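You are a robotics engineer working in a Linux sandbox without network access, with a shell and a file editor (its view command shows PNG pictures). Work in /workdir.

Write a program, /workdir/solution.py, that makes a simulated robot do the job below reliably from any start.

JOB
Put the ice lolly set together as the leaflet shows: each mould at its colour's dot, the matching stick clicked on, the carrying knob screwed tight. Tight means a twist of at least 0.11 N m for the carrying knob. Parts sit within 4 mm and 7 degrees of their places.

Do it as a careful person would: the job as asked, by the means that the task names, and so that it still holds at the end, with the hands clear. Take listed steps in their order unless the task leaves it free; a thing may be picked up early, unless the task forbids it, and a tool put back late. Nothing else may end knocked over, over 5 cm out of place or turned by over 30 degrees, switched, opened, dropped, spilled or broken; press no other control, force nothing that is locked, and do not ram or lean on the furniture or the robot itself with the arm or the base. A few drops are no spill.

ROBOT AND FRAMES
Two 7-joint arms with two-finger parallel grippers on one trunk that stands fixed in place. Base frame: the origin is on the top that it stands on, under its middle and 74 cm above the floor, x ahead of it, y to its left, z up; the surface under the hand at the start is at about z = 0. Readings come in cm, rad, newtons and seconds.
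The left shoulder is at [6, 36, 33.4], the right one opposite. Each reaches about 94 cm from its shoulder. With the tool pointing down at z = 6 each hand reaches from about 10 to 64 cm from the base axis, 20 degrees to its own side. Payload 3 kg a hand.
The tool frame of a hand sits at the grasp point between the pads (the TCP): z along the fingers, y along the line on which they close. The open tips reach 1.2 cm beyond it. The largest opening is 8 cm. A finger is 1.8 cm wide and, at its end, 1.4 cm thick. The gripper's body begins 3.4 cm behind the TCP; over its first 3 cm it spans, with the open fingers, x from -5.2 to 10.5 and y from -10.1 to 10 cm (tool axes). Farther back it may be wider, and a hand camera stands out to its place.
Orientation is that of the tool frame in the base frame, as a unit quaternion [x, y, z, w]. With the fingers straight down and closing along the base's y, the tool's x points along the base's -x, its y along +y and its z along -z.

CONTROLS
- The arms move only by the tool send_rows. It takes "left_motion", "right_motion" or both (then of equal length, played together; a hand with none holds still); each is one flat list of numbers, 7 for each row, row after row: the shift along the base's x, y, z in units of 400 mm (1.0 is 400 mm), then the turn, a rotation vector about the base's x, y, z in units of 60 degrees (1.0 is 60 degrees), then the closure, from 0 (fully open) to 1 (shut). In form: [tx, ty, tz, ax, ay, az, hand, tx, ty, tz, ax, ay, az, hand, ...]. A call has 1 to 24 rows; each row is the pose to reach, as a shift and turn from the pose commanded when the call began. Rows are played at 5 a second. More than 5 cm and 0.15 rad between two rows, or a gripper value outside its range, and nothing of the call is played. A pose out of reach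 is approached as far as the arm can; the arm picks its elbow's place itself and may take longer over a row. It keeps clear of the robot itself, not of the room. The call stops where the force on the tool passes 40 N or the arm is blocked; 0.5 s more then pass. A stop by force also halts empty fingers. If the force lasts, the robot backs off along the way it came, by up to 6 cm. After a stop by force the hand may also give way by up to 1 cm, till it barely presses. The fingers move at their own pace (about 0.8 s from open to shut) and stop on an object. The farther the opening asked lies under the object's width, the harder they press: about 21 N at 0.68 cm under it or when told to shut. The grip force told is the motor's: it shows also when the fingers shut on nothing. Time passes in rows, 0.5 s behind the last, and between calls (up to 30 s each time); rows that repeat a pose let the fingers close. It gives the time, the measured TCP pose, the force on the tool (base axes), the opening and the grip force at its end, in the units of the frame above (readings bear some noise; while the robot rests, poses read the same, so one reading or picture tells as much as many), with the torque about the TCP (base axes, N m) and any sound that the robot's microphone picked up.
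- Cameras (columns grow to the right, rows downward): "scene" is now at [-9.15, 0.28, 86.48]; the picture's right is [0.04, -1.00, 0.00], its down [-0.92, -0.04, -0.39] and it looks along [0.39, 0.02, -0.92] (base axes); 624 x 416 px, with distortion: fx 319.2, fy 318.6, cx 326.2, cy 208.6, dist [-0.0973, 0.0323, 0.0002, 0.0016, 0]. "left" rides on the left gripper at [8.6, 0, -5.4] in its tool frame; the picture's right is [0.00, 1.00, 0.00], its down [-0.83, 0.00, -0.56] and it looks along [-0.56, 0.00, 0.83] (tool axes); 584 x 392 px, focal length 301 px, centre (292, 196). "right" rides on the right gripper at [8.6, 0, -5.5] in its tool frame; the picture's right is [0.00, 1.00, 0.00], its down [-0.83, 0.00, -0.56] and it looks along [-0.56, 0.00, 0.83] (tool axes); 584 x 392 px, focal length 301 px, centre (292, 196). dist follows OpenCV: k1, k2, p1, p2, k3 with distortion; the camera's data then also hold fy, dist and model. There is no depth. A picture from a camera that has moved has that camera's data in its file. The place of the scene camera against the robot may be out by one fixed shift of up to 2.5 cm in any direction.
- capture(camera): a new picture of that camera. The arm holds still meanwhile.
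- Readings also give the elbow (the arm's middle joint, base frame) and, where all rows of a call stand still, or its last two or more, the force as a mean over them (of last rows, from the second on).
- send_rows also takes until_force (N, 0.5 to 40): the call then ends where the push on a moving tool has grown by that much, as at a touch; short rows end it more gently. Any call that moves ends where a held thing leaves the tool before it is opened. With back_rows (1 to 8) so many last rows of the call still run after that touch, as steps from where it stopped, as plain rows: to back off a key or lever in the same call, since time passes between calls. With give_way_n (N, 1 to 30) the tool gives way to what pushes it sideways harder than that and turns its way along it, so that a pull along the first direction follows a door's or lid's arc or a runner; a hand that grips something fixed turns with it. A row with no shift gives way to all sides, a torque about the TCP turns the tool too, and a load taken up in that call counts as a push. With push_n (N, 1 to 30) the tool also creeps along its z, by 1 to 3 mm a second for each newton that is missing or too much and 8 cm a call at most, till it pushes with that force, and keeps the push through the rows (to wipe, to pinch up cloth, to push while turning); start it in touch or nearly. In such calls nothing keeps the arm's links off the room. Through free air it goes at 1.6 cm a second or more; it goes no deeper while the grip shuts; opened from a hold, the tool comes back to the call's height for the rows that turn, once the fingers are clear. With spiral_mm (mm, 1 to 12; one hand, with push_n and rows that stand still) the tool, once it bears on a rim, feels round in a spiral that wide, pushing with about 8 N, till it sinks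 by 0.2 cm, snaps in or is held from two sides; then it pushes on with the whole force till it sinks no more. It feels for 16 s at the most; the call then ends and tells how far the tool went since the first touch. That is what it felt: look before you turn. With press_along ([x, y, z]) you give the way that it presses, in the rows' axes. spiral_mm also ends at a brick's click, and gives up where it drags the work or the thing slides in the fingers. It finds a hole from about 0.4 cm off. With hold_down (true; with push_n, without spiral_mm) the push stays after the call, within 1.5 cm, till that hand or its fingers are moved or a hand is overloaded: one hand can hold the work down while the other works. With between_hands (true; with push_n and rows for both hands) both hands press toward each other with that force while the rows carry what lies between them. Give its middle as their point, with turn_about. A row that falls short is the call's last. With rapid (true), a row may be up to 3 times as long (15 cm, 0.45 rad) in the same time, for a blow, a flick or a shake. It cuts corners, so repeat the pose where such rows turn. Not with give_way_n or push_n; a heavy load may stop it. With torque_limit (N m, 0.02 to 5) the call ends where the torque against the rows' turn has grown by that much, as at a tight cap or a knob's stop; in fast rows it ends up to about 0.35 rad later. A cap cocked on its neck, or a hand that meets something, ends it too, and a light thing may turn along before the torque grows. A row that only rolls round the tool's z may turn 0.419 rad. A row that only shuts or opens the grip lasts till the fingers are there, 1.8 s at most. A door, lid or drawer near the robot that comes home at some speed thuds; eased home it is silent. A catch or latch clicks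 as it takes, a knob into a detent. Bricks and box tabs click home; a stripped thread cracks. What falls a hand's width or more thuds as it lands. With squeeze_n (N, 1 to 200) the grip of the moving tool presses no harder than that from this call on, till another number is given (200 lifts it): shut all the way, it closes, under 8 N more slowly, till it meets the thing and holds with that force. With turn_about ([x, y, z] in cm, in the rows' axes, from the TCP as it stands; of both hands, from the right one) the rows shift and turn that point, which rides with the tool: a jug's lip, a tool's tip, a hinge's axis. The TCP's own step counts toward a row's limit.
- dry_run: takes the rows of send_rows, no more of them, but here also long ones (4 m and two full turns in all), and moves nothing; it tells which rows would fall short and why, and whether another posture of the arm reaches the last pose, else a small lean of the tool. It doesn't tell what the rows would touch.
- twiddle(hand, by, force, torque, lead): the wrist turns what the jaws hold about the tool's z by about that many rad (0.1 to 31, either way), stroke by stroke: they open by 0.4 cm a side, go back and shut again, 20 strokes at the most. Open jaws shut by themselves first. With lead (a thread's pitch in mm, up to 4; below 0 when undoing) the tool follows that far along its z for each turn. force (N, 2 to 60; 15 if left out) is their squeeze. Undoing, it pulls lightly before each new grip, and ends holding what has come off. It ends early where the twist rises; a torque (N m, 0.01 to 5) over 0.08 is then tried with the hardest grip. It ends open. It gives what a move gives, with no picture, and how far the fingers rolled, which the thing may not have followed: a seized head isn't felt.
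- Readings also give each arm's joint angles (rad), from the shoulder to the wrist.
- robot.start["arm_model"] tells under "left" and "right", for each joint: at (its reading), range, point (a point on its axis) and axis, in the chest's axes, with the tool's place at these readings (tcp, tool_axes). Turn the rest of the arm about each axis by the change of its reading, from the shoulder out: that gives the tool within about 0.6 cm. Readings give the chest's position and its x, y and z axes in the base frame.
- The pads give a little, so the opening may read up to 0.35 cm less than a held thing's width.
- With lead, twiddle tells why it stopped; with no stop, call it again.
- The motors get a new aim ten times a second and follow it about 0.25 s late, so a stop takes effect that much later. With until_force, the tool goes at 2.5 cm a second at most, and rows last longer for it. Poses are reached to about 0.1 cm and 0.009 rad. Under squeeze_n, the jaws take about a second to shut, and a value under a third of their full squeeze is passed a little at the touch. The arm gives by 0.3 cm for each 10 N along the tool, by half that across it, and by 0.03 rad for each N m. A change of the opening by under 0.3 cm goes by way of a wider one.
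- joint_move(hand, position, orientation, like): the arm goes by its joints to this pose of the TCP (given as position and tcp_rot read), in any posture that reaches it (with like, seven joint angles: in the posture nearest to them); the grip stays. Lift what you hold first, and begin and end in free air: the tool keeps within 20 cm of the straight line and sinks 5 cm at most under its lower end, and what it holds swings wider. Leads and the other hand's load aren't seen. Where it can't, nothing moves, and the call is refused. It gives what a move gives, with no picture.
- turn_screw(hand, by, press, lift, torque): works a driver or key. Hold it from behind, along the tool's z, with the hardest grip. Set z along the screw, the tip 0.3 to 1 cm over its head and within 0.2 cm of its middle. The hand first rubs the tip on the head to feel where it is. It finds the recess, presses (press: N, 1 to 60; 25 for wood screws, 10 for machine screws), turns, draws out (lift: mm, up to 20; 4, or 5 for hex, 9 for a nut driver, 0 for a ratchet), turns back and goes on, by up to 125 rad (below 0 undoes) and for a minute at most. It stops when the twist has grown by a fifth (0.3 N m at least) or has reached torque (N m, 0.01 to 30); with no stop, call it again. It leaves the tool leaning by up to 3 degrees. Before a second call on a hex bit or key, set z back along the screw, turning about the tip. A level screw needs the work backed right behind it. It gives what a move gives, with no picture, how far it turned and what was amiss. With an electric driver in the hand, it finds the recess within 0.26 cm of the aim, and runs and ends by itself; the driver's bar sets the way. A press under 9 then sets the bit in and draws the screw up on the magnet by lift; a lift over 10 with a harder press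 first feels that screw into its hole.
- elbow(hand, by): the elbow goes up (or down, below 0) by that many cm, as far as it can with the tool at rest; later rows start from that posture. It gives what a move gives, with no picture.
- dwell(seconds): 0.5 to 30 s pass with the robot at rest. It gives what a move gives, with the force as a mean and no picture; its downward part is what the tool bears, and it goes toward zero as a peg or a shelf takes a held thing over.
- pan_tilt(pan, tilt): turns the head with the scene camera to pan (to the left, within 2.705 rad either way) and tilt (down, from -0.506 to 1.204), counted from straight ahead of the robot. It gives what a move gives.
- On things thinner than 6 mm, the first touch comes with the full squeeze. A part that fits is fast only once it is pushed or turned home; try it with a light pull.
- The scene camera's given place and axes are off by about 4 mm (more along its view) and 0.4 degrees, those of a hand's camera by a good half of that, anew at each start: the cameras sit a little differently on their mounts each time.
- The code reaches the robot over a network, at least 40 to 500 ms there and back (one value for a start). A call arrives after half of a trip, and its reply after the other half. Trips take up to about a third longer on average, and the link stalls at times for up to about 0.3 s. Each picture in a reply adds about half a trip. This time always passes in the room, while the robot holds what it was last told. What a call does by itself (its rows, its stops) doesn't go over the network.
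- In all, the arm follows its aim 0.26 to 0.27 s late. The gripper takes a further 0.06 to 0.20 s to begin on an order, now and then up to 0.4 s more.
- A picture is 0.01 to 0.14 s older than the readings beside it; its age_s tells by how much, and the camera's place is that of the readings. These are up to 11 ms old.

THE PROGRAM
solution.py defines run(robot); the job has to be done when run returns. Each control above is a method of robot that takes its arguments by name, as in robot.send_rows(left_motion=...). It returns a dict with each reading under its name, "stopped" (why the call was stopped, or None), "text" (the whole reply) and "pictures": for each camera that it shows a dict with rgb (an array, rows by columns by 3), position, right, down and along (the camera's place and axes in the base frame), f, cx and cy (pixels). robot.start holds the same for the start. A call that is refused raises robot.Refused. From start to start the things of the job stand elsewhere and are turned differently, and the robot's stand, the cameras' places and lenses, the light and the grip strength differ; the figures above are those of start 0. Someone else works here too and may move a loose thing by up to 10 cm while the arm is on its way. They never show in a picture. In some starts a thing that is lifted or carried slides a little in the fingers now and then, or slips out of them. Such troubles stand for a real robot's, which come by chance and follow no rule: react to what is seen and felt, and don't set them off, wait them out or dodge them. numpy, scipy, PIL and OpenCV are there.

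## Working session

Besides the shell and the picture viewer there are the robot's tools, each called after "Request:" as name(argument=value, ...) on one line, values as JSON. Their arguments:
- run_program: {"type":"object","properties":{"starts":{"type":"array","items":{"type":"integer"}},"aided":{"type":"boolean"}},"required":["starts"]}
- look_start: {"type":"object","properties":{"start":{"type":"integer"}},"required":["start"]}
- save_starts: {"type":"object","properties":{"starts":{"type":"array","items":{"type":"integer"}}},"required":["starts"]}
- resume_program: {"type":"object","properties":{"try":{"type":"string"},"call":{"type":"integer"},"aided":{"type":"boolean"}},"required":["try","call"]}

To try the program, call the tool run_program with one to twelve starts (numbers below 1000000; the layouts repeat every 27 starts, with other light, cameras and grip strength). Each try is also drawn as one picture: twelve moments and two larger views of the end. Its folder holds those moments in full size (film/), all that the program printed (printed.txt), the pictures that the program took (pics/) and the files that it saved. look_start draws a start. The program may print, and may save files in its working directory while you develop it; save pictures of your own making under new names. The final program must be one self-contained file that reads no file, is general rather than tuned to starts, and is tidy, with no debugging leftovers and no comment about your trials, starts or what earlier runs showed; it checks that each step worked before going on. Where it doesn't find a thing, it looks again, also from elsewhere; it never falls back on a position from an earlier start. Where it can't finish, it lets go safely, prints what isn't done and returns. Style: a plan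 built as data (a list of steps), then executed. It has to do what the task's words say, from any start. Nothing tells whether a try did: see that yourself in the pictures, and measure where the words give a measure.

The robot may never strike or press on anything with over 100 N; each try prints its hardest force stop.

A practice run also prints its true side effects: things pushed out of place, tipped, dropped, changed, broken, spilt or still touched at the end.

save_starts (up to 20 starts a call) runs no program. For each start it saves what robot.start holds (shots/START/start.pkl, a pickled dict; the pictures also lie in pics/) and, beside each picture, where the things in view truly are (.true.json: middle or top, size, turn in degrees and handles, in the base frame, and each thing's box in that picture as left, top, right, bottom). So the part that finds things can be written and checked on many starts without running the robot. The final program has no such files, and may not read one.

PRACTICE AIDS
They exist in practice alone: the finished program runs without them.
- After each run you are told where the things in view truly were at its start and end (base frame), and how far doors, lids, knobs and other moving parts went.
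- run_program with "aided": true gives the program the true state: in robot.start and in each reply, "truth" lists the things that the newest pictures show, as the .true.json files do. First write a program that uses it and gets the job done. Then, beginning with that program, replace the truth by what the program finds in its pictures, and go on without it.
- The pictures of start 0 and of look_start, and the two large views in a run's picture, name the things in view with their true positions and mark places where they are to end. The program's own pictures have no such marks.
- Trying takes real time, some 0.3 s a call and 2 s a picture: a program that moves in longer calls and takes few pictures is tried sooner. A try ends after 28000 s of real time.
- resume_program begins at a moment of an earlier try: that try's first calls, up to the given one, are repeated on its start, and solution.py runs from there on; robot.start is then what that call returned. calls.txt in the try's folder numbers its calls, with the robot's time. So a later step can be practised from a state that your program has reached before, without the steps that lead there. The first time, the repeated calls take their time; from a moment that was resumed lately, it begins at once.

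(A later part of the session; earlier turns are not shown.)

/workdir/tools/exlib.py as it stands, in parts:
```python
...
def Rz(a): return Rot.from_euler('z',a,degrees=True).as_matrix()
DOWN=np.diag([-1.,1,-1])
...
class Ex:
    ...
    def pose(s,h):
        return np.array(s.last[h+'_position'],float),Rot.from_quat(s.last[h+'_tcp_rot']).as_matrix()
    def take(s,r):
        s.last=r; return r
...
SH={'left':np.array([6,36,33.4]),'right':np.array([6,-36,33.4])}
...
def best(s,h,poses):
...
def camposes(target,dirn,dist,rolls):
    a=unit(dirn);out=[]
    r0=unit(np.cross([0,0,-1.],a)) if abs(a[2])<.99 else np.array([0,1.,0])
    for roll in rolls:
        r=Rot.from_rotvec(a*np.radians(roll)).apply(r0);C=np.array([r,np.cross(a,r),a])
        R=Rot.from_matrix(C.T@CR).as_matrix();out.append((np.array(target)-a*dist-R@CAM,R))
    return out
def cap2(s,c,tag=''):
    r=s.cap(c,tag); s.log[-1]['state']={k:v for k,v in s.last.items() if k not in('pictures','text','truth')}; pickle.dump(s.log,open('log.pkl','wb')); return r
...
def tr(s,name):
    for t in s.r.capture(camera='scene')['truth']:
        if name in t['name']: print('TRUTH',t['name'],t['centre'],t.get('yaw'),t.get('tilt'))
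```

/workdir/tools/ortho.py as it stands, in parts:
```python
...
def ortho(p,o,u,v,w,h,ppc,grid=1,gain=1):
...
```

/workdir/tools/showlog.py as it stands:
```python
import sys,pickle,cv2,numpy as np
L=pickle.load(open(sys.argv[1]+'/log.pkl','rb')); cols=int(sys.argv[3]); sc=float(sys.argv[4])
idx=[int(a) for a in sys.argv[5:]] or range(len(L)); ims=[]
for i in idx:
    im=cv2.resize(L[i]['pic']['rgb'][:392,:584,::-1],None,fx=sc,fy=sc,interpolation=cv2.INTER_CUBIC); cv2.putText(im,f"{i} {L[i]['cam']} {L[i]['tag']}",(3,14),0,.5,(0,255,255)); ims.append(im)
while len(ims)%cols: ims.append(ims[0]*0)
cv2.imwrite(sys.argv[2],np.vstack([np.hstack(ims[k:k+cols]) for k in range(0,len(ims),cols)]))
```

```bash
cd /workdir; cut -c1-200 runs/005_start13/printed.txt | grep -v '^cap' | sed "s/\"right joints allow.*\]//" | grep -v '>> None {.time.: [0-9.]*, }' | head -50; echo; cut -c1-220 runs/005_start15/printed.txt | grep -v '^cap' | head -26;  python3 tools/showlog.py runs/005_start13 view/a.png 3 1.1 0 1 2 3 4 5;python3 tools/showlog.py runs/005_start15 view/b.png 3 1.1 1 2 3
```

```text
start 1797876027.06962
right jm [ 40. -25.  32.] err [-0.05 -0.01  0.02] q [ 0.21 -0.59  0.1   2.67  0.06  1.06  0.26] dq [-0.01 -0.    0.01  0.    0.01 -0.   -0.01] maxmove 0.94 dt 2.3 None
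left jm [34.5 20.7 15. ] err [-0.03  0.02 -0.04] q [ 0.89 -0.33 -0.49  2.95 -0.32  0.5  -0.86] dq [-0.03  0.    0.04  0.    0.01 -0.01 -0.01] maxmove 1.06 dt 2.2 None
left move [34.47 20.72 14.96] -> [34.49 20.72 14.96] rerr 0.007 F [-0.3, -0.6, 1.2] open 4.42 None [] t 5.7
left move [34.5 20.7  7.3] -> [34.47 20.63  7.45] rerr 0.003 F [-0.4, -0.2, -0.2] open 4.42 None [] t 7.3
left move [34.47 20.63  7.45] -> [34.46 20.63  7.44] rerr 0.000 F [-1.1, 0.0, 0.3] open 2.51 None [] t 8.5
left move [34.5 20.7 18. ] -> [34.48 20.67 17.74] rerr 0.002 F [-0.2, 0.6, -0.6] open 2.51 None [] t 9.9
left jm [36. 12. 30.] err [0. 0. 0.] q [ 0.73 -0.47 -0.06  2.63 -0.03  0.98  0.7 ] dq [-0.04  0.    0.04 -0.    0.02  0.   -0.02] maxmove 1.54 dt 2.9 None
REFUSED it found no way there; nothing moved
left jm [36. 12. 30.] err [-0.01  0.   -0.03] q [ 0.76 -0.47 -0.08  2.63 -0.04  0.98 -0.86] dq [ 0.01 -0.   -0.01 -0.   -0.01  0.    0.01] maxmove 1.54 dt 3.0 None
right jm [ 36.  -10.7  42. ] err [ 0.02 -0.03  0.  ] q [ 0.3  -0.75  0.08  2.72  1.14  1.09 -1.74] dq [ 0.02  0.   -0.02  0.   -0.01 -0.01  0.01] maxmove 1.99 dt 3.6 None
left jm [36. 12. 30.] err [ 0.01  0.02 -0.05] q [ 0.64 -0.47  0.03  2.63  0.02  0.98  0.66] dq [-0.04  0.    0.04 -0.    0.02 -0.   -0.02] maxmove 1.52 dt 2.9 None
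left jm [36. 12. 30.] err [ 0.   -0.04 -0.04] q [ 0.09 -0.55  0.56  2.62  0.33  1.02  1.98] dq [ 0.    0.   -0.    0.    0.   -0.   -0.01] maxmove 1.34 dt 2.6 None
right jm [ 40. -25.  32.] err [ 0.01  0.   -0.03] q [-0.02 -0.62  0.32  2.66  0.21  1.08  0.14] dq [ 0.01  0.   -0.01 -0.   -0.01 -0.    0.01] maxmove 1.87 dt 3.4 None
left jm [27.1 -1.9 15. ] err [0.02 0.03 0.05] q [-0.28  0.01  1.34  2.62 -0.03  0.52  1.38] dq [ 0.07 -0.01 -0.07  0.    0.01  0.   -0.01] maxmove 0.78 dt 2.2 None
left move [27.11 -1.86  6.  ] -> [27.15 -1.83  7.41] rerr 0.003 F [0.2, -0.2, 0.9] open 2.51 stopped in row 10 (left hand): the force on the tool changed by as much as was asked; the commanded pose no
left move [27.15 -1.83  7.41] -> [27.12 -1.83  7.4 ] rerr 0.002 F [0.5, -0.7, 0.4] open 4.43 None [] t 35.4
left move [27.11 -1.86 18.  ] -> [27.15 -1.72 18.23] rerr 0.002 F [0.9, 0.5, -0.3] open 4.43 None [] t 37.0
left jm [36. 30. 32.] err [ 0.    0.01 -0.03] q [ 0.05 -0.79  0.14  2.79  0.11  1.14  0.1 ] dq [ 0.   -0.   -0.    0.    0.   -0.01 -0.  ] maxmove 1.07 dt 2.6 None
right jm [ 39.3 -21.7  17. ] err [-0.01  0.01  0.  ] q [ 0.38 -0.25  0.03  2.84  0.01  0.55 -1.14] dq [-0.01 -0.    0.01  0.    0.01 -0.   -0.01] maxmove 1.29 dt 2.5 None
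right move [ 39.29 -21.69  17.  ] -> [ 39.29 -21.69  17.01] rerr 0.003 F [-1.1, 0.6, 0.0] open 4.03 None [] t 43.2
right move [ 39.3 -21.7   9.2] -> [ 39.37 -21.57   9.12] rerr 0.003 F [0.1, -0.1, 0.4] open 4.03 None [] t 44.8
right move [ 39.37 -21.57   9.12] -> [ 39.36 -21.58   9.12] rerr 0.000 F [-0.7, 0.2, 0.0] open 1.18 None [] t 46.0
right move [ 39.3 -21.7  20. ] -> [ 39.18 -21.91  20.31] rerr 0.003 F [0.6, -0.6, -0.5] open 1.18 None [] t 47.4
right jm [27.1 -1.9 18.5] err [ 0.    0.01 -0.04] q [ 1.02 -0.18 -0.01  2.71 -0.    0.61 -2.42] dq [-0.07  0.    0.07  0.    0.02 -0.   -0.01] maxmove 1.26 dt 2.5 None
right move [27.11 -1.86 13.6 ] -> [27.16 -1.87 13.74] rerr 0.002 F [0.3, -0.6, 0.2] open 1.18 None [] t 51.6
right move [27.11 -1.86 13.44] -> [27.07 -1.85 13.43] rerr 0.006 F [-0.3, 0.6, -0.1] open 1.18 None [] t 52.6
right move [27.11 -1.86 13.13] -> [27.08 -1.95 13.1 ] rerr 0.003 F [0.8, -0.7, 0.4] open 1.18 None [] t 53.6
right move [27.11 -1.86 12.8 ] -> [27.1  -1.86 12.7 ] rerr 0.003 F [-0.3, 0.1, -0.4] open 1.18 None [] t 54.6
right move [27.11 -1.86 12.4 ] -> [27.09 -1.85 12.38] rerr 0.003 F [-0.1, 0.0, -0.6] open 1.18 None [] t 55.6
right move [27.11 -1.86 12.08] -> [26.99 -1.75 12.09] rerr 0.006 F [0.1, -1.0, -0.6] open 1.18 None [] t 56.6
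right move [27.11 -1.86 11.79] -> [27.13 -1.85 11.82] rerr 0.006 F [-0.2, -0.1, -1.1] open 1.18 None [] t 57.5
right move [27.11 -1.86 11.52] -> [27.15 -2.   11.49] rerr 0.009 F [0.1, -0.1, -0.2] open 1.18 None [] t 58.5
right move [27.11 -1.86 11.19] -> [27.13 -1.79 11.36] rerr 0.009 F [1.4, -0.7, 5.0] open 1.18 None [] t 59.5
right move [27.11 -1.86 11.06] -> [27.14 -1.89 10.9 ] rerr 0.008 F [-0.8, -0.4, 0.4] open 1.18 None [] t 60.5
right move [27.11 -1.86 10.6 ] -> [27.14 -1.75 10.83] rerr 0.007 F [-2.9, -0.6, 5.5] open 1.18 None [] t 61.5
   >> None {'time': 61.5, , 'heard': 'snap'}
right move [27.11 -1.86 10.53] -> [27.14 -1.8  10.78] rerr 0.005 F [-2.5, -0.7, 13.1] open 1.18 None [] t 62.4
right move [27.11 -1.86 10.48] -> [27.13 -1.82 10.76] rerr 0.003 F [-4.0, -1.2, 18.8] open 1.18 None [] t 63.4
right move [27.13 -1.82 11.76] -> [27.18 -1.97 11.04] rerr 0.007 F [-1.2, 0.4, -0.7] open 1.18 None [] t 64.4
right move [27.13 -1.82 10.76] -> [27.2  -1.8  10.78] rerr 0.006 F [-0.5, 0.0, 1.0] open 1.18 stopped in row 1 (right hand): the force on the tool changed by as much as was asked; the commanded pose n
right move [27.2  -1.8  10.78] -> [27.18 -1.8  10.69] rerr 0.000 F [-1.0, 0.1, -0.4] open 3.97 None [] t 67.0
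right move [27.11 -1.86 22.  ] -> [27.05 -1.77 22.12] rerr 0.010 F [-0.5, -0.1, 0.3] open 3.97 None [] t 68.4
TRUTH yellow lolly mould [27.2, -1.9, 4.5] 17.0 0
TRUTH yellow lolly stick [27.3, -1.8, 7.6] 17.0 0
TRUTH lolly rack [33.0, 3.4, 3.2] -163.0 0
right jm [ 40. -25.  32.] err [-0.02 -0.05  0.03] q [ 0.13 -0.59  0.17  2.67  0.11  1.06  0.22] dq [ 0. -0. -0.  0. -0. -0. -0.] maxmove 2.66 dt 4.6 None
0 [54, 64, 74, 74, 74, 74, 74, 74, 72, 76, 72, 76, 72, 74, 70, 58, 44, 44, 56, 68, 76, 60, 50, 38]
10 [0, 0, 16, 34, 51, 66, 85, 90, 78, 60, 53, 61, 53, 68, 67, 60, 46, 36, 28, 18, 1, 0, 0, 0]
20 [18, 8, 0, 0, 18, 54, 88, 76, 40, 0, 0, 0, 0, 28, 44, 53, 46, 19, 0, 0, 2, 16, 20, 24]

start 1797876023.7729993
right jm [ 40. -25.  32.] err [ 0.04 -0.02  0.  ] q [ 0.21 -0.59  0.1   2.67  0.06  1.06  0.26] dq [-0.  0.  0. -0.  0. -0. -0.] maxmove 0.42 dt 1.7 None
REFUSED it found no way there; nothing moved
left move [51.4  17.74 30.99] -> [51.41 17.76 31.  ] rerr 0.000 F [-0.1, 0.2, -0.6] open 4.4 None [] t 3.7
left move [31.4 22.4  7.3] -> [32.91 21.95  9.68] rerr 0.022 F [-0.2, 0.7, 3.7] open 4.42 stopped in row 17 (left hand): the force on the tool passed its limit at 42 N (the readings are from after the stop); the commande
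left move [32.91 21.95  9.68] -> [33.12 21.58 10.37] rerr 0.020 F [0.8, -9.4, 24.1] open 0.01 None [] t 11.8
left move [31.4 22.4 18. ] -> [31.19 22.61 17.08] rerr 0.010 F [0.3, 0.2, -0.5] open 0.01 None [] t 13.4
left jm [32.  -2.5 15. ] err [-0.02 -0.06 -0.03] q [ 0.45  0.09  0.52  2.52 -0.09  0.55  0.22] dq [-0.07  0.01  0.07 -0.   -0.01  0.    0.  ] maxmove 1.15 dt 2.8 None
left move [32.   -2.55  6.  ] -> [31.94 -2.55  6.32] rerr 0.003 F [-1.4, -0.4, 1.3] open 0.01 stopped in row 9 (left hand): the force on the tool changed by as much as was asked; the commanded pose now lies on the row's 
left move [31.94 -2.55  6.32] -> [31.94 -2.55  6.36] rerr 0.000 F [-0.4, 0.2, -0.7] open 4.33 None [] t 22.5
left move [32.   -2.55 18.  ] -> [32.28 -2.37 17.99] rerr 0.003 F [-0.6, 0.0, -0.2] open 4.33 None [] t 24.2
left jm [36. 30. 32.] err [ 0.03  0.05 -0.01] q [ 0.17 -0.78  0.03  2.79  0.02  1.13  0.18] dq [-0.   -0.    0.01  0.    0.   -0.   -0.01] maxmove 0.79 dt 2.4 None
right jm [ 42.3 -30.4  17. ] err [ 0.02 -0.05  0.01] q [ 0.11 -0.23  0.04  2.82  0.02  0.55  1.78] dq [-0.02  0.    0.02 -0.    0.02  0.   -0.01] maxmove 1.52 dt 3.2 None
right move [ 42.32 -30.45  17.01] -> [ 42.32 -30.43  17.02] rerr 0.001 F [0.0, -0.1, -0.5] open 4.0 None [] t 31.6
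right move [ 42.3 -30.4   9.2] -> [ 42.29 -30.5    9.21] rerr 0.001 F [-0.1, -0.1, 0.4] open 4.0 None [] t 33.5
right move [ 42.29 -30.5    9.21] -> [ 42.27 -30.49   9.21] rerr 0.000 F [0.0, -0.8, 0.6] open 1.14 None [] t 35.1
right move [ 42.3 -30.4  20. ] -> [ 42.07 -30.61  20.14] rerr 0.001 F [-0.2, -0.1, 0.9] open 1.14 None [] t 36.9
right jm [ 36. -12.  30.] err [-0.04 -0.01  0.04] q [ 0.64 -0.47  0.03  2.63  0.02  0.98  0.66] dq [-0.05 -0.    0.05 -0.    0.02  0.   -0.01] maxmove 1.10 dt 2.6 None
REFUSED it found no way there; nothing moved
right jm [ 36. -12.  30.] err [-0.03 -0.03 -0.05] q [ 0.57 -0.47  0.1   2.63  0.05  0.98 -0.94] dq [ 0.02  0.   -0.02 -0.   -0.01  0.    0.01] maxmove 1.59 dt 4.9 None
right jm [ 36. -12.  30.] err [-0.03 -0.03 -0.02] q [ 0.61 -0.47  0.07  2.63  0.04  0.98 -0.14] dq [-0.02 -0.    0.02 -0.    0.01  0.   -0.01] maxmove 0.79 dt 2.9 None
left jm [36. 35. 32.] err [-0.05  0.01 -0.01] q [ 0.07 -0.81 -0.04  2.81 -0.03  1.14  0.06] dq [-0. -0.  0.  0.  0. -0. -0.] maxmove 0.12 dt 1.9 None
right jm [32.  -2.5 18.5] err [ 0.    0.01 -0.02] q [ 0.85 -0.11  0.06  2.64  0.01  0.62 -1.42] dq [ 0.02  0.   -0.02 -0.   -0.01  0.    0.01] maxmove 1.27 dt 2.9 None
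right move [32.   -2.55 13.6 ] -> [31.87 -2.43 13.66] rerr 0.009 F [-0.1, 1.2, 0.2] open 1.14 None [] t 54.3
right move [32.   -2.55  9.  ] -> [32.03 -2.7   8.86] rerr 0.000 F [0.0, 0.9, 0.0] open 1.14 None [] t 57.1
   >> None {'time': 57.1, "right joints allow a turn about the tool's z of": [4.189, -2.967], 'stops so far': '1, the hardest at 42 N'}
```

View /workdir/view/a.png

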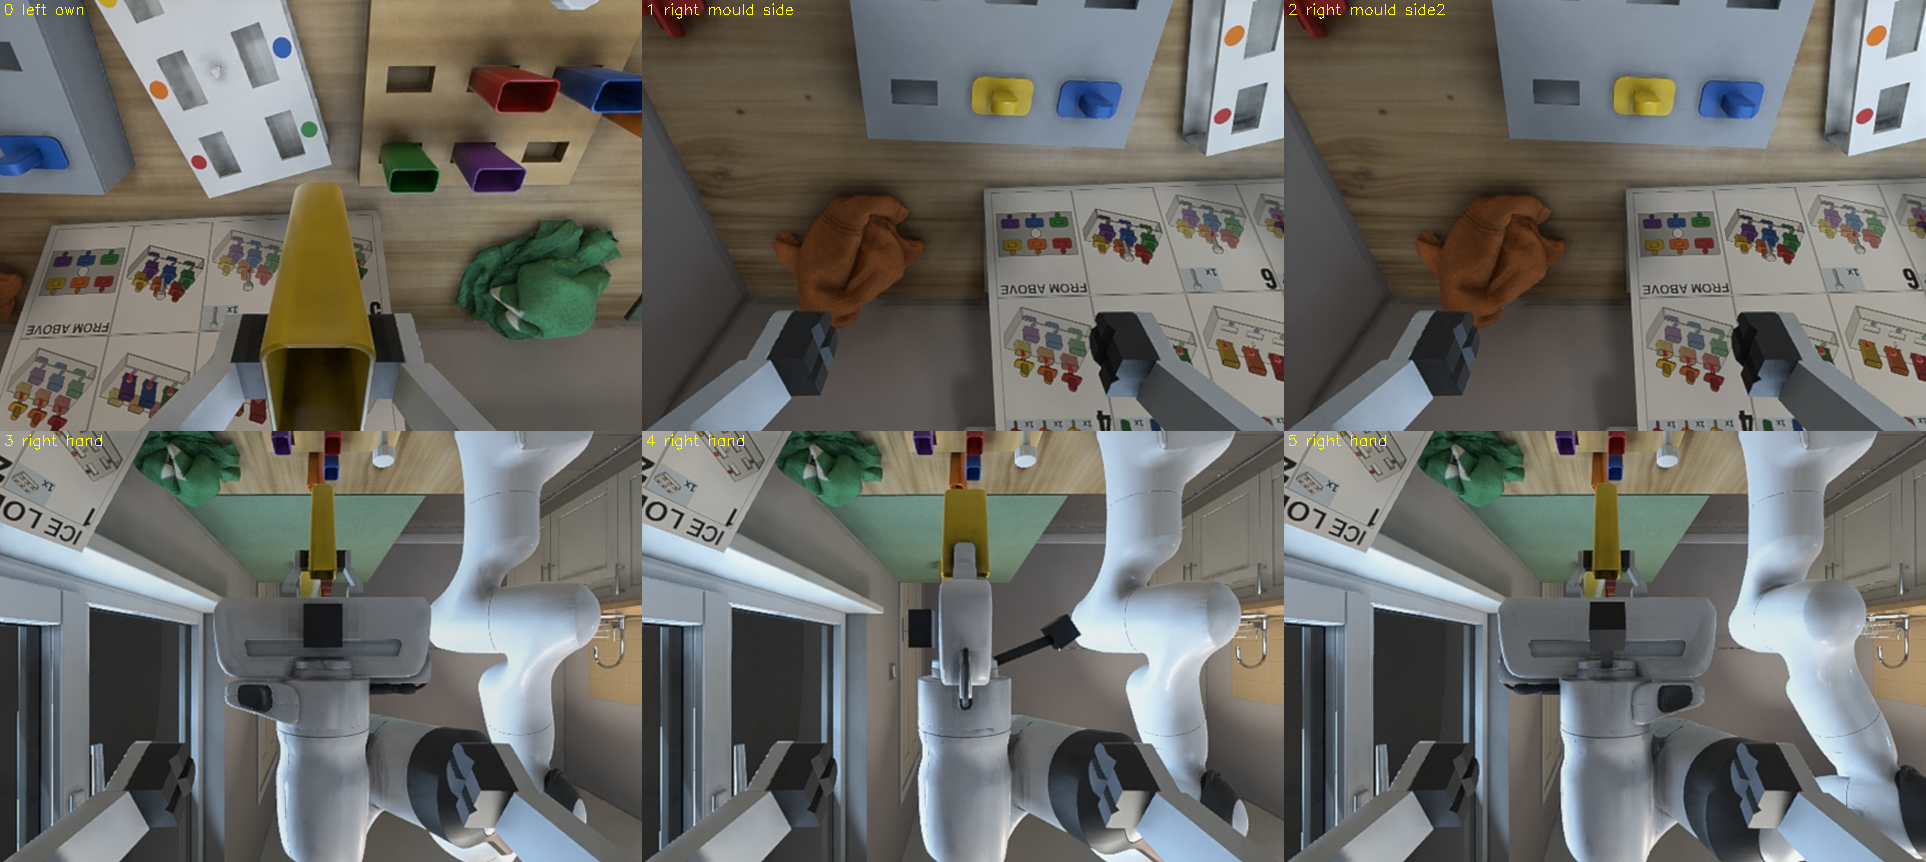

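```bash
cd /workdir; python3 - <<'E'
import sys; sys.path.insert(0,'/workdir/tools')
from ortho import *
L=pickle.load(open('/workdir/runs/005_start13/log.pkl','rb'))
ims=[ortho(L[i]['pic'],[36,12,42],[1,0,0],[0,0,1],26,40,24,2,1.4) for i in (3,4,5)]
cv2.imwrite('/workdir/view/a.png',np.hstack(ims))
from exlib import *
class S: pass
s=S(); s.last=pickle.load(open('shots/15/start.pkl','rb'))
print(best(s,'left',[([31.4,22.4,15],Rz(-100+k)@DOWN) for k in (0,180)])[1])
E
python3 tools/showlog.py runs/004_start0 view/b.png 4 0.8 15 16 17 18; grep -n "" runs/004_start0/printed.txt | grep cap | tail -8
```

```text
[ 1.52306877 -1.13235064 -1.36913059  2.95534099 -1.28897139  1.17709666
 -0.42      ]
43:cap 11 right held stick
46:cap 12 left stick side
48:cap 13 left stick side2
50:cap 14 left stick side3
54:cap 15 right over mould
57:cap 16 right touch
74:cap 17 right pressed
77:cap 18 right after
```

View /workdir/view/a.png

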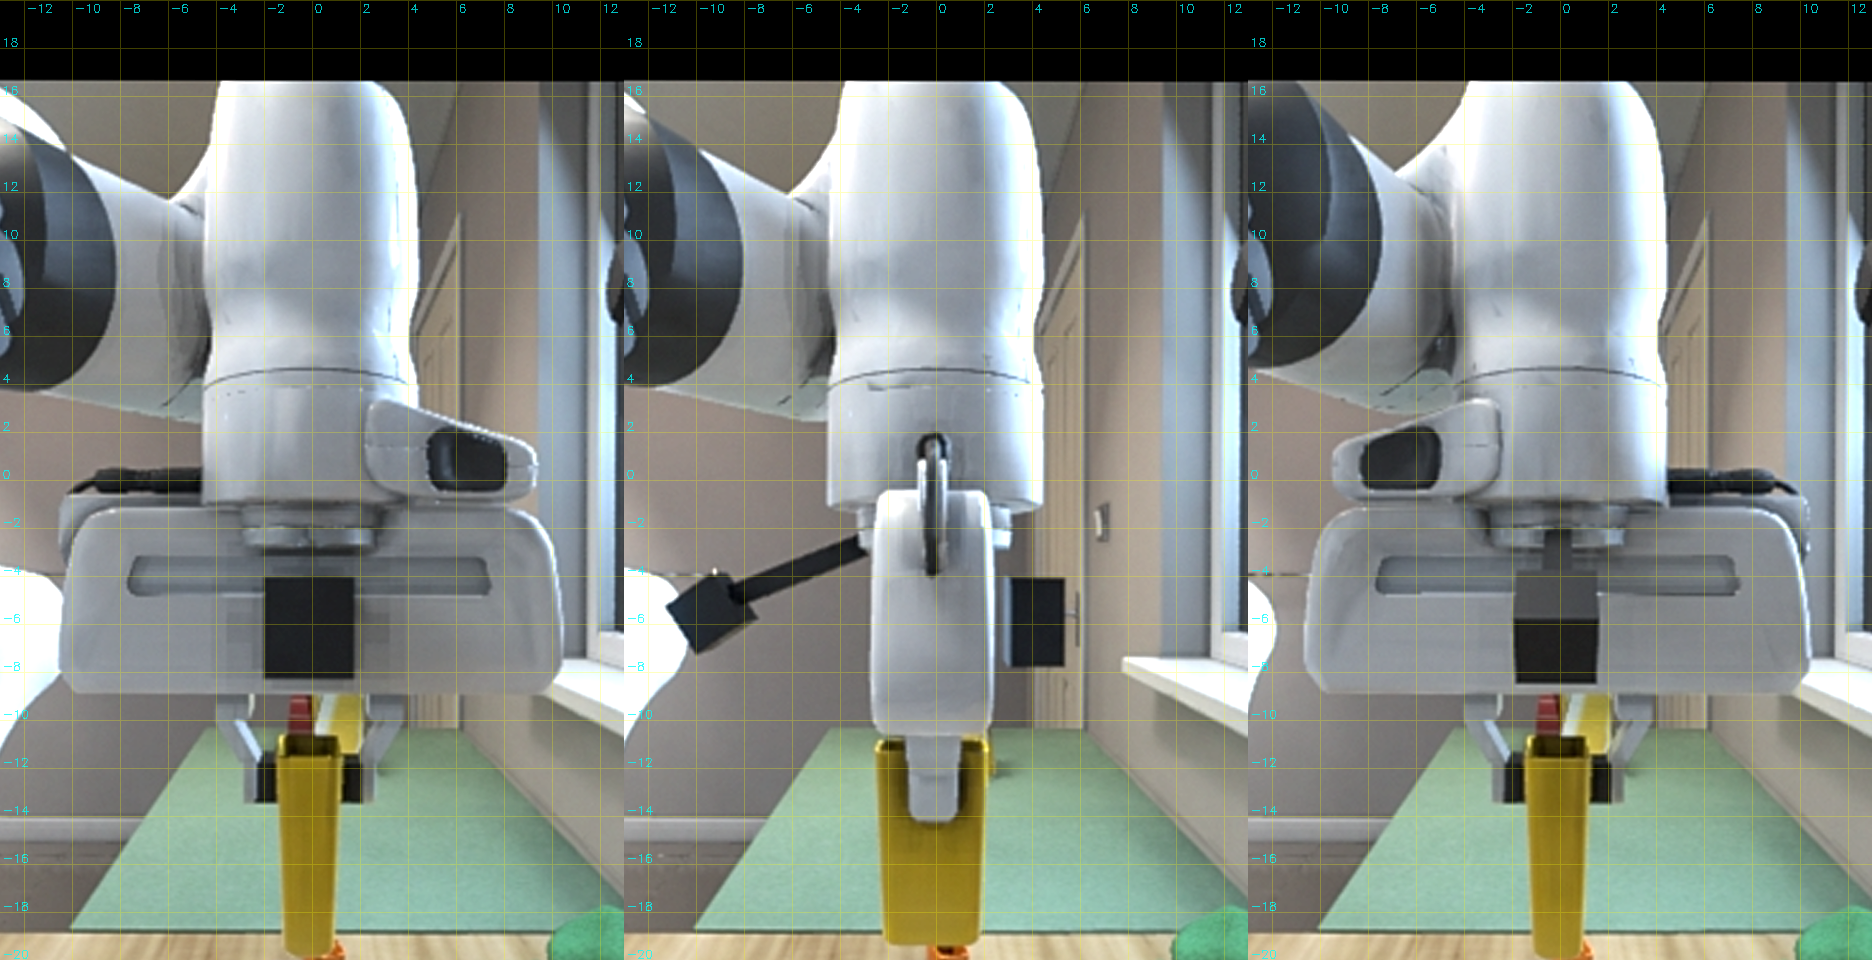

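View /workdir/view/b.png

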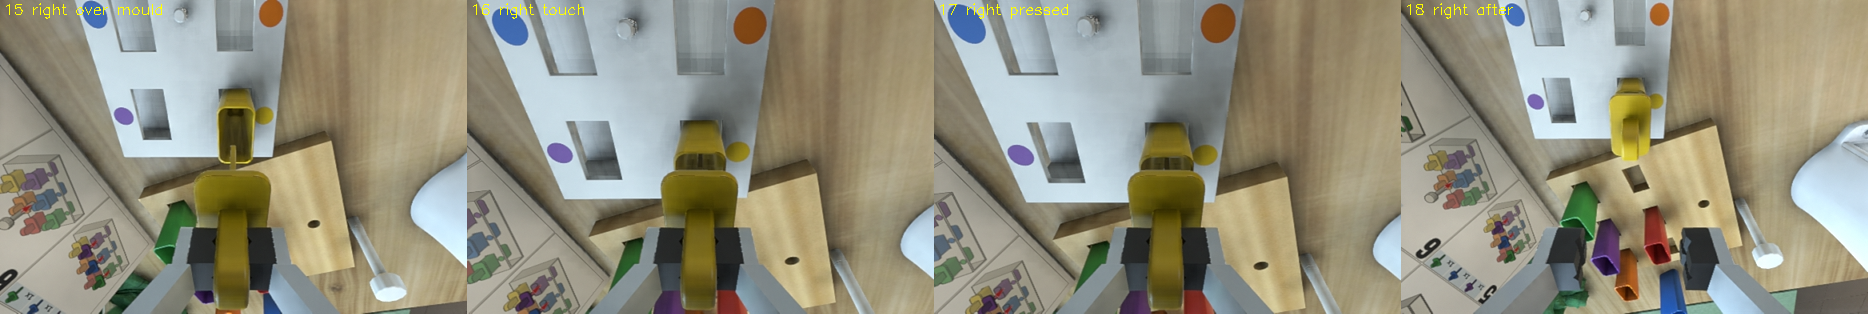

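```bash
cd /workdir; cat >> tools/exlib.py <<'E'
class Ex2(Ex):
    def __init__(s,robot):
        Ex.__init__(s,robot); s.cmd={h:s.pose(h) for h in SH}
    def jm(s,h,p=None,R=None,poses=None):
        r=jm(s,h,p,R,poses); s.cmd[h]=s.pose(h); return r
    def mv(s,h,p=None,R=None,g=None,step=3,hold=0,**kw):
        p0,R0=s.cmd[h]; p=p0 if p is None else np.array(p,float); R=R0 if R is None else R
        if g is not None: s.grip[h]=g
        d=p-p0; rv=Rot.from_matrix(R@R0.T).as_rotvec()
        n=max(1,int(np.ceil(max(np.linalg.norm(d)/step,np.linalg.norm(rv)/.14)))); rows=[]
        for k in list(range(1,n+1))+[n]*hold: rows+=list(d*k/n/40)+list(rv*k/n/np.radians(60))+[s.grip[h]]
        r=s.take(s.r.send_rows(**{h+'_motion':[float(x) for x in rows]},**kw))
        s.cmd[h]=s.pose(h) if r['stopped'] or 'push_n' in kw else (p,R)
        print(h,'mv',p.round(2),'err',(s.pose(h)[0]-p).round(2),'F',r[h+'_wrist_force'],'T',r[h+'_wrist_torque'],'open',r[h+'_opening'],'t',r['time'],extra(r))
        return r
    def gr(s,h,p,yaw):
        s.jm(h,poses=[(p,Rz(yaw+k)@DOWN) for k in (0,180)]); return s.pose(h)[1]
def extra(r):
    return {k:v for k,v in r.items() if k not in('pictures','text','truth','time') and v is not None and not k.startswith(('left','right','chest','head','stopped in'))}
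E
cat tools/exlib.py > solution.py; cat >> solution.py <<'E'
def run(robot):
    e=Ex2(robot)
    T={t['name']:t for t in robot.start['truth']}
    rk=T['lolly rack']; rack=np.array(rk['centre'])*[1,1,0]; RK=Rz(rk['yaw'])
    e.jm('right',[40,-30,34],DOWN)
    if 'orange lolly mould' in T and T['green lolly mould']['centre'][2]<4.2:
        e.jm('left',[36,50,34],DOWN)
        k=np.array(T['carrying knob']['centre'])*[1,1,0]
        Rg=e.gr('right',k+[0,0,20],45); cap2(e,'right','knob'); e.mv('right',g=.3)
        e.mv('right',k+[0,0,10.0],Rg,step=2,hold=1); e.mv('right',g=1); e.mv('right',k+[0,0,22],Rg,hold=1); cap2(e,'right','own knob')
        e.jm('right',[33,-8,30],Rz(90)@DOWN)
        e.jm('left',poses=camposes([33,-8,27],[0,-1,0],21,[180])); cap2(e,'left','knob side')
        e.jm('left',poses=camposes([33,-8,21],[0,-1,0.25],21,[180])); cap2(e,'left','knob side')
        e.jm('left',[36,40,34],DOWN)
        e.jm('right',rack+[0,0,18],DOWN); cap2(e,'right','over stud')
        e.mv('right',rack+[0,0,13],step=.7,until_force=4); cap2(e,'right','on stud')
        e.mv('right',push_n=5,hold=3)
        for i in range(5):
            r=e.take(robot.twiddle(hand='right',by=6,force=15,torque=0.16,lead=1.5)); print(extra(r),r['right_position'],r['right_wrist_torque'],r['right_opening'],r['right_joint angles'])
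            if 'twist' in str(r['stopped']): break
        tr(e,'knob'); tr(e,'rack')
        e.cmd['right']=e.pose('right')
        e.mv('right',g=1)
        for i in range(6):
            r=e.mv('right',R=Rz(-5)@e.cmd['right'][1],hold=3,push_n=10,torque_limit=0.25)
            if r['stopped']: break
        e.mv('right',g=0.3); e.mv('right',rack+[0,0,25]); tr(e,'knob'); tr(e,'rack')
        return
    e.jm('left',[36,40,34],DOWN)
    for name in ('green lolly stick','blue lolly stick'):
        c=T[name]['centre']
        for d in ([0,0,-1],[.6,0,-1],[0,.7,-1]):
            e.jm('right',poses=camposes(c,d,19,range(0,360,30))); cap2(e,'right',name)
    e.jm('right',[40,-30,34],DOWN)
    S={'yellow':[7.2,3.4,0],'orange':[0,3.4,0],'red':[-7.2,3.4,0]}
    for col in S:
        m=T[col+' lolly mould']; c=np.array(m['centre'])*[1,1,0]
        e.gr('left',c+[0,0,15],m['yaw']); e.mv('left',g=0.45); e.mv('left',c+[0,0,7.3],step=2,hold=1); e.mv('left',g=1); e.mv('left',c+[0,0,18])
        slot=rack+RK@S[col]; e.gr('left',slot+[0,0,18],rk['yaw'])
        e.mv('left',slot+[0,0,6],step=1,until_force=4); e.mv('left',g=0.45); e.mv('left',slot+[0,0,18])
    e.jm('left',[36,40,34],DOWN)
    for col,off in zip(S,([.3,0,0],[0,.3,0],[0,0,0])):
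        m=T[col+' lolly stick']; c=np.array(m['centre'])*[1,1,0]
        e.gr('right',c+[0,0,17],m['yaw']); e.mv('right',g=0.5); e.mv('right',c+[0,0,9.2],step=2,hold=1); e.mv('right',g=1); e.mv('right',c+[0,0,20])
        slot=rack+RK@(np.array(S[col])+off); e.gr('right',slot+[0,0,20],rk['yaw']+(6 if col=='red' else 0))
        e.mv('right',slot+[0,0,13.6],hold=1)
        e.mv('right',slot+[0,0,10],step=.5,until_force=3)
        e.mv('right',slot+[0,0,10],step=.3,until_force=15,hold=1)
        e.mv('right',push_n=15,hold=5)
        e.mv('right',g=0.5); e.mv('right',slot+[0,0,22]); tr(e,col); 
    tr(e,'rack')
E
```

```text
(no output)
```

Request:
run_program(starts=[3,4], aided=true)

```text
start 3: the program ran to its end; ended at 190 s after 38 calls; force stops 0; side effects: none; picture: runs/006_start3/film.png
truly, at the start (base frame, cm): lolly rack middle [32.6, 0.4, 3.2], turned -177.0 degrees; red lolly mould middle [34.5, 28.5, 4.5], turned -90.0 degrees; orange lolly mould middle [42.0, 36.3, 4.5], turned -90.0 degrees; yellow lolly mould middle [34.5, 20.7, 4.5], turned -90.0 degrees; green lolly mould middle [43.8, 12.6, 4.0], turned -138.0 degrees; blue lolly mould middle [34.5, 36.3, 4.5], turned -90.0 degrees; purple lolly mould middle [42.0, 28.5, 4.5], turned -90.0 degrees; red lolly stick middle [38.6, -42.1, 1.9], turned -35.0 degrees; orange lolly stick middle [21.0, -24.9, 1.9], turned 72.0 degrees; yellow lolly stick middle [36.0, -23.4, 5.9], turned -84.0 degrees; green lolly stick middle [20.4, -20.2, 1.9], turned 84.0 degrees; blue lolly stick middle [35.2, -15.7, 5.9], turned -84.0 degrees; purple lolly stick middle [28.0, -24.3, 5.9], turned -84.0 degrees; carrying knob middle [20.9, 19.9, 5.2], turned -60.0 degrees; lolly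 leaflet middle [61.0, 5.7, 13.3], turned -89.0 degrees; mould block middle [34.5, 28.5, 1.1], turned -90.0 degrees
truly, at the end (base frame, cm): lolly rack middle [32.5, 0.1, 3.2], turned 169.0 degrees; red lolly mould middle [34.5, 28.5, 4.5], turned -90.0 degrees; orange lolly mould middle [42.0, 36.3, 4.5], turned -90.0 degrees; yellow lolly mould middle [34.5, 20.7, 4.5], turned -90.0 degrees; green lolly mould middle [43.8, 12.6, 4.0], turned -138.0 degrees; blue lolly mould middle [34.5, 36.3, 4.5], turned -90.0 degrees; purple lolly mould middle [42.0, 28.5, 4.5], turned -90.0 degrees; red lolly stick middle [38.6, -42.1, 1.9], turned -35.0 degrees; orange lolly stick middle [21.0, -24.9, 1.9], turned 72.0 degrees; yellow lolly stick middle [36.0, -23.4, 5.9], turned -84.0 degrees; green lolly stick middle [20.4, -20.2, 1.9], turned 84.0 degrees; blue lolly stick middle [35.2, -15.7, 5.9], turned -84.0 degrees; purple lolly stick middle [28.0, -24.3, 5.9], turned -84.0 degrees; carrying knob middle [32.5, 0.1, 10.4], turned -51.0 degrees; drying stand middle [32.0, -23.9, 3.4], turned -84.0 degrees; lolly leaflet middle [61.0, 5.7, 13.3], turned -89.0 degrees
.1 None
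right jm [32.6  0.4 18. ] err [-0.05  0.02 -0.03] q [ 0.95 -0.03 -0.01  2.55 -0.    0.62  0.94] dq [-0.09 -0.    0.09 -0.    0.    0.   -0.  ] maxmove 1.76 dt 3.1 None
cap 4 right over stud
right mv [32.6  0.4 13. ] err [-0.03  0.01  2.87] F [-0.3, 0.2, -0.1] T [-0.04, -0.05, 0.02] open 3.06 t 27.9 {'stopped': "stopped in row 5 (right hand): the force on the tool changed by as much as was asked; the commanded pose now lies on the row's line, as far along as the tool got"}
cap 5 right on stud
right mv [32.57  0.41 15.87] err [ 0.   -0.01  0.  ] F [-1.0, 0.4, 4.5] T [-0.07, 0.01, 0.01] open 3.06 t 29.4 {}
{'fingers rolled': 6.004, 'strokes': 3} [32.45, 0.45, 15.83] [0.02, -0.01, 0.0] 4.78 [0.693, 0.024, 0.248, 2.562, -0.01, 0.555, 0.675]
{'fingers rolled': 6.004, 'strokes': 3} [32.52, 0.44, 15.7] [0.0, 0.01, 0.0] 4.78 [0.599, 0.03, 0.342, 2.562, -0.03, 0.553, 0.41]
{'fingers rolled': 6.004, 'strokes': 3} [32.46, 0.37, 15.55] [-0.02, -0.03, 0.01] 4.78 [0.541, 0.031, 0.401, 2.564, -0.061, 0.552, 0.164]
{'fingers rolled': 6.004, 'strokes': 4} [32.43, 0.35, 15.4] [0.01, 0.03, 0.01] 4.78 [0.503, 0.037, 0.438, 2.562, -0.063, 0.552, -0.117]
{'fingers rolled': 6.004, 'strokes': 4} [32.43, 0.22, 15.32] [-0.01, 0.03, -0.03] 4.76 [0.48, 0.035, 0.461, 2.569, -0.086, 0.545, -0.377]
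TRUTH carrying knob [32.5, 0.1, 10.4] -21.0 0
TRUTH lolly rack [32.5, 0.1, 3.2] 169.0 0
right mv [32.43  0.22 15.32] err [ 0.01 -0.01  0.03] F [2.0, 0.3, 0.0] T [0.01, 0.06, -0.02] open 3.04 t 179.3 {}
right mv [32.43  0.22 15.32] err [0.03 0.   0.03] F [-2.4, -2.8, 7.9] T [-0.06, 0.08, -0.03] open 3.04 t 180.7 {}
right mv [32.46  0.22 15.35] err [ 0.01  0.   -0.01] F [-2.2, -4.2, 11.2] T [-0.05, 0.06, -0.03] open 3.04 t 182.0 {}
right mv [32.47  0.22 15.34] err [0.01 0.   0.  ] F [-2.8, -4.3, 10.3] T [-0.07, 0.06, -0.02] open 3.04 t 183.4 {}
right mv [32.48  0.22 15.34] err [ 0.02 -0.02 -0.01] F [-4.0, -5.0, 11.2] T [-0.07, 0.05, 0.02] open 3.04 t 184.8 {}
right mv [32.5   0.2  15.33] err [0.   0.01 0.  ] F [-3.0, -4.0, 11.2] T [-0.06, 0.06, -0.05] open 3.04 t 186.1 {}
right mv [32.5   0.21 15.33] err [0. 0. 0.] F [0.0, -4.1, 9.3] T [-0.07, 0.04, 0.02] open 3.04 t 187.5 {}
right mv [32.5   0.21 15.33] err [ 0.   -0.01 -0.01] F [0.1, 0.2, -0.2] T [0.02, -0.04, 0.02] open 5.63 t 188.9 {}
right mv [32.6  0.4 25. ] err [ 0.03  0.01 -0.36] F [0.3, -0.1, -0.2] T [-0.01, 0.02, -0.02] open 5.63 t 190.3 {}
TRUTH carrying knob [32.5, 0.1, 10.4] -51.0 0
TRUTH lolly rack [32.5, 0.1, 3.2] 169.0 0

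start 4: the program ran to its end; ended at 139 s after 82 calls; force stops 0; side effects: none; picture: runs/006_start4/film.png
truly, at the start (base frame, cm): lolly rack middle [28.1, 6.5, 3.2], turned -103.0 degrees; red lolly mould middle [34.5, 33.5, 4.5], turned -90.0 degrees; orange lolly mould middle [42.0, 41.3, 4.5], turned -90.0 degrees; yellow lolly mould middle [34.5, 25.7, 4.5], turned -90.0 degrees; green lolly mould middle [42.0, 25.7, 4.5], turned -90.0 degrees; blue lolly mould middle [51.4, 39.6, 4.0], turned 161.0 degrees; purple lolly mould middle [42.0, 33.5, 4.5], turned -90.0 degrees; red lolly stick middle [38.2, -32.3, 5.9], turned -88.0 degrees; orange lolly stick middle [30.2, -32.6, 5.9], turned -88.0 degrees; yellow lolly stick middle [37.9, -24.5, 5.9], turned -88.0 degrees; green lolly stick middle [17.9, -10.1, 1.9], turned 77.0 degrees; blue lolly stick middle [41.5, -0.3, 3.0], turned 158.0 degrees; purple lolly stick middle [30.0, -24.8, 5.9], turned -88.0 degrees; carrying knob middle [20.6, 36.4, 5.2], turned 4.0 degrees; green t-shirt middle [61.1, 46.7, 3.2]; lolly leaflet middle [58.4, 10.8, 13.3], turned -88.0 degrees
truly, at the end (base frame, cm): lolly rack middle [27.3, 6.7, 3.2], turned -102.0 degrees; red lolly mould middle [32.1, 13.0, 4.7], turned -102.0 degrees; orange lolly mould middle [30.7, 6.0, 4.5], turned -102.0 degrees; yellow lolly mould middle [29.1, -0.9, 4.5], turned -102.0 degrees; green lolly mould middle [41.2, 25.0, 4.5], turned -98.0 degrees; blue lolly mould middle [51.4, 39.6, 4.0], turned 161.0 degrees; purple lolly mould middle [42.2, 32.8, 4.5], turned -96.0 degrees; red lolly stick middle [38.1, 24.5, 5.2], turned 63.0 degrees; orange lolly stick middle [30.2, -32.6, 5.9], turned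 -88.0 degrees; yellow lolly stick middle [29.7, -1.5, 8.2], turned -102.0 degrees; green lolly stick middle [17.9, -10.1, 1.9], turned 77.0 degrees; blue lolly stick middle [41.5, -0.3, 3.0], turned 158.0 degrees; purple lolly stick middle [30.1, -24.6, 5.9], turned -88.0 degrees; carrying knob middle [20.6, 36.4, 5.2], turned 4.0 degrees; lolly leaflet middle [58.4, 10.8, 13.3], turned -88.0 degrees; mould block middle [34.6, 33.6, 1.1], turned -96.0 degrees
9  0.07] F [0.2, 0.0, 0.1] T [-0.01, 0.05, -0.04] open 0.0 t 113.9 {}
right mv [31.71  5.67 10.  ] err [ 0.09 -0.04 -0.33] F [-1.2, -2.1, 15.4] T [-0.05, -0.02, -0.06] open 0.0 t 115.7 {}
right mv [31.8   5.63  9.67] err [ 0.04 -0.01  0.07] F [-0.6, -0.1, 0.2] T [0.0, 0.02, 0.01] open 4.0 t 117.8 {}
right mv [31.71  5.67 22.  ] err [ 0.01 -0.1  -0.64] F [-0.3, 0.3, 0.0] T [-0.01, 0.0, -0.01] open 4.0 t 119.4 {}
TRUTH orange lolly mould [30.9, 5.9, 4.5] -103.0 0
TRUTH orange lolly stick [30.2, -32.6, 5.9] -88.0 0
right jm [ 38.2 -32.3  17. ] err [-0.06 -0.06 -0.02] q [ 0.1  -0.37  0.02  2.95  0.01  0.56 -1.5 ] dq [-0.   -0.   -0.    0.    0.   -0.01 -0.  ] maxmove 1.17 dt 2.6 None
right mv [ 38.14 -32.36  16.98] err [0.01 0.03 0.  ] F [1.0, 0.2, 0.2] T [-0.01, 0.01, -0.01] open 4.0 t 122.8 {}
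right mv [ 38.2 -32.3   9.2] err [ 0.02  0.07 -0.07] F [-0.8, -1.0, 0.3] T [0.0, -0.02, 0.02] open 4.0 t 124.4 {}
right mv [ 38.2 -32.3   9.2] err [ 0.02  0.07 -0.07] F [1.1, -0.8, 0.0] T [0.01, -0.04, -0.01] open 1.13 t 125.6 {}
right mv [ 38.2 -32.3  20. ] err [ 0.08 -0.07 -0.03] F [0.3, -0.2, -0.1] T [-0.01, -0.01, -0.03] open 1.13 t 127.0 {}
right jm [33.  12.8 20. ] err [0.01 0.03 0.03] q [ 0.85  0.21  0.22  2.18 -0.06  0.77 -0.34] dq [-0.02  0.    0.02 -0.   -0.01  0.    0.  ] maxmove 1.16 dt 2.6 None
right mv [33.03 12.75 13.6 ] err [-0.   -0.13  0.03] F [1.5, -0.1, -0.1] T [0.02, -0.12, 0.0] open 1.13 t 131.0 {}
right mv [33.03 12.75 10.  ] err [ 0.04 -0.12  3.04] F [-0.5, -0.3, 1.9] T [-0.02, -0.02, 0.03] open 1.13 t 132.2 {'stopped': "stopped in row 3 (right hand): the force on the tool changed by as much as was asked; the commanded pose now lies on the row's line, as far along as the tool got"}
right mv [33.03 12.75 10.  ] err [ 0.07 -0.    3.04] F [1.5, 0.4, 2.1] T [-0.03, -0.03, 0.01] open 1.13 t 133.6 {'stopped': "stopped in row 4 (right hand): the force on the tool changed by as much as was asked; the commanded pose now lies on the row's line, as far along as the tool got"}
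right mv [33.1  12.75 13.04] err [-0.02  0.04 -0.01] F [0.1, -1.9, 15.8] T [-0.18, -0.05, -0.03] open 1.13 t 135.4 {}
right mv [33.08 12.79 13.03] err [ 0.   -0.01  0.  ] F [0.8, -0.1, 0.0] T [0.02, 0.02, 0.0] open 4.07 t 137.1 {}
right mv [33.03 12.75 22.  ] err [-0.07 -0.27 -0.64] F [0.2, 0.2, -0.2] T [-0.03, 0.01, -0.03] open 4.07 t 138.3 {}
TRUTH red lolly mould [32.1, 13.0, 4.7] -102.0 13
TRUTH red lolly stick [38.1, 24.5, 5.2] 63.0 120
TRUTH lolly rack [27.3, 6.7, 3.2] -102.0 0
```

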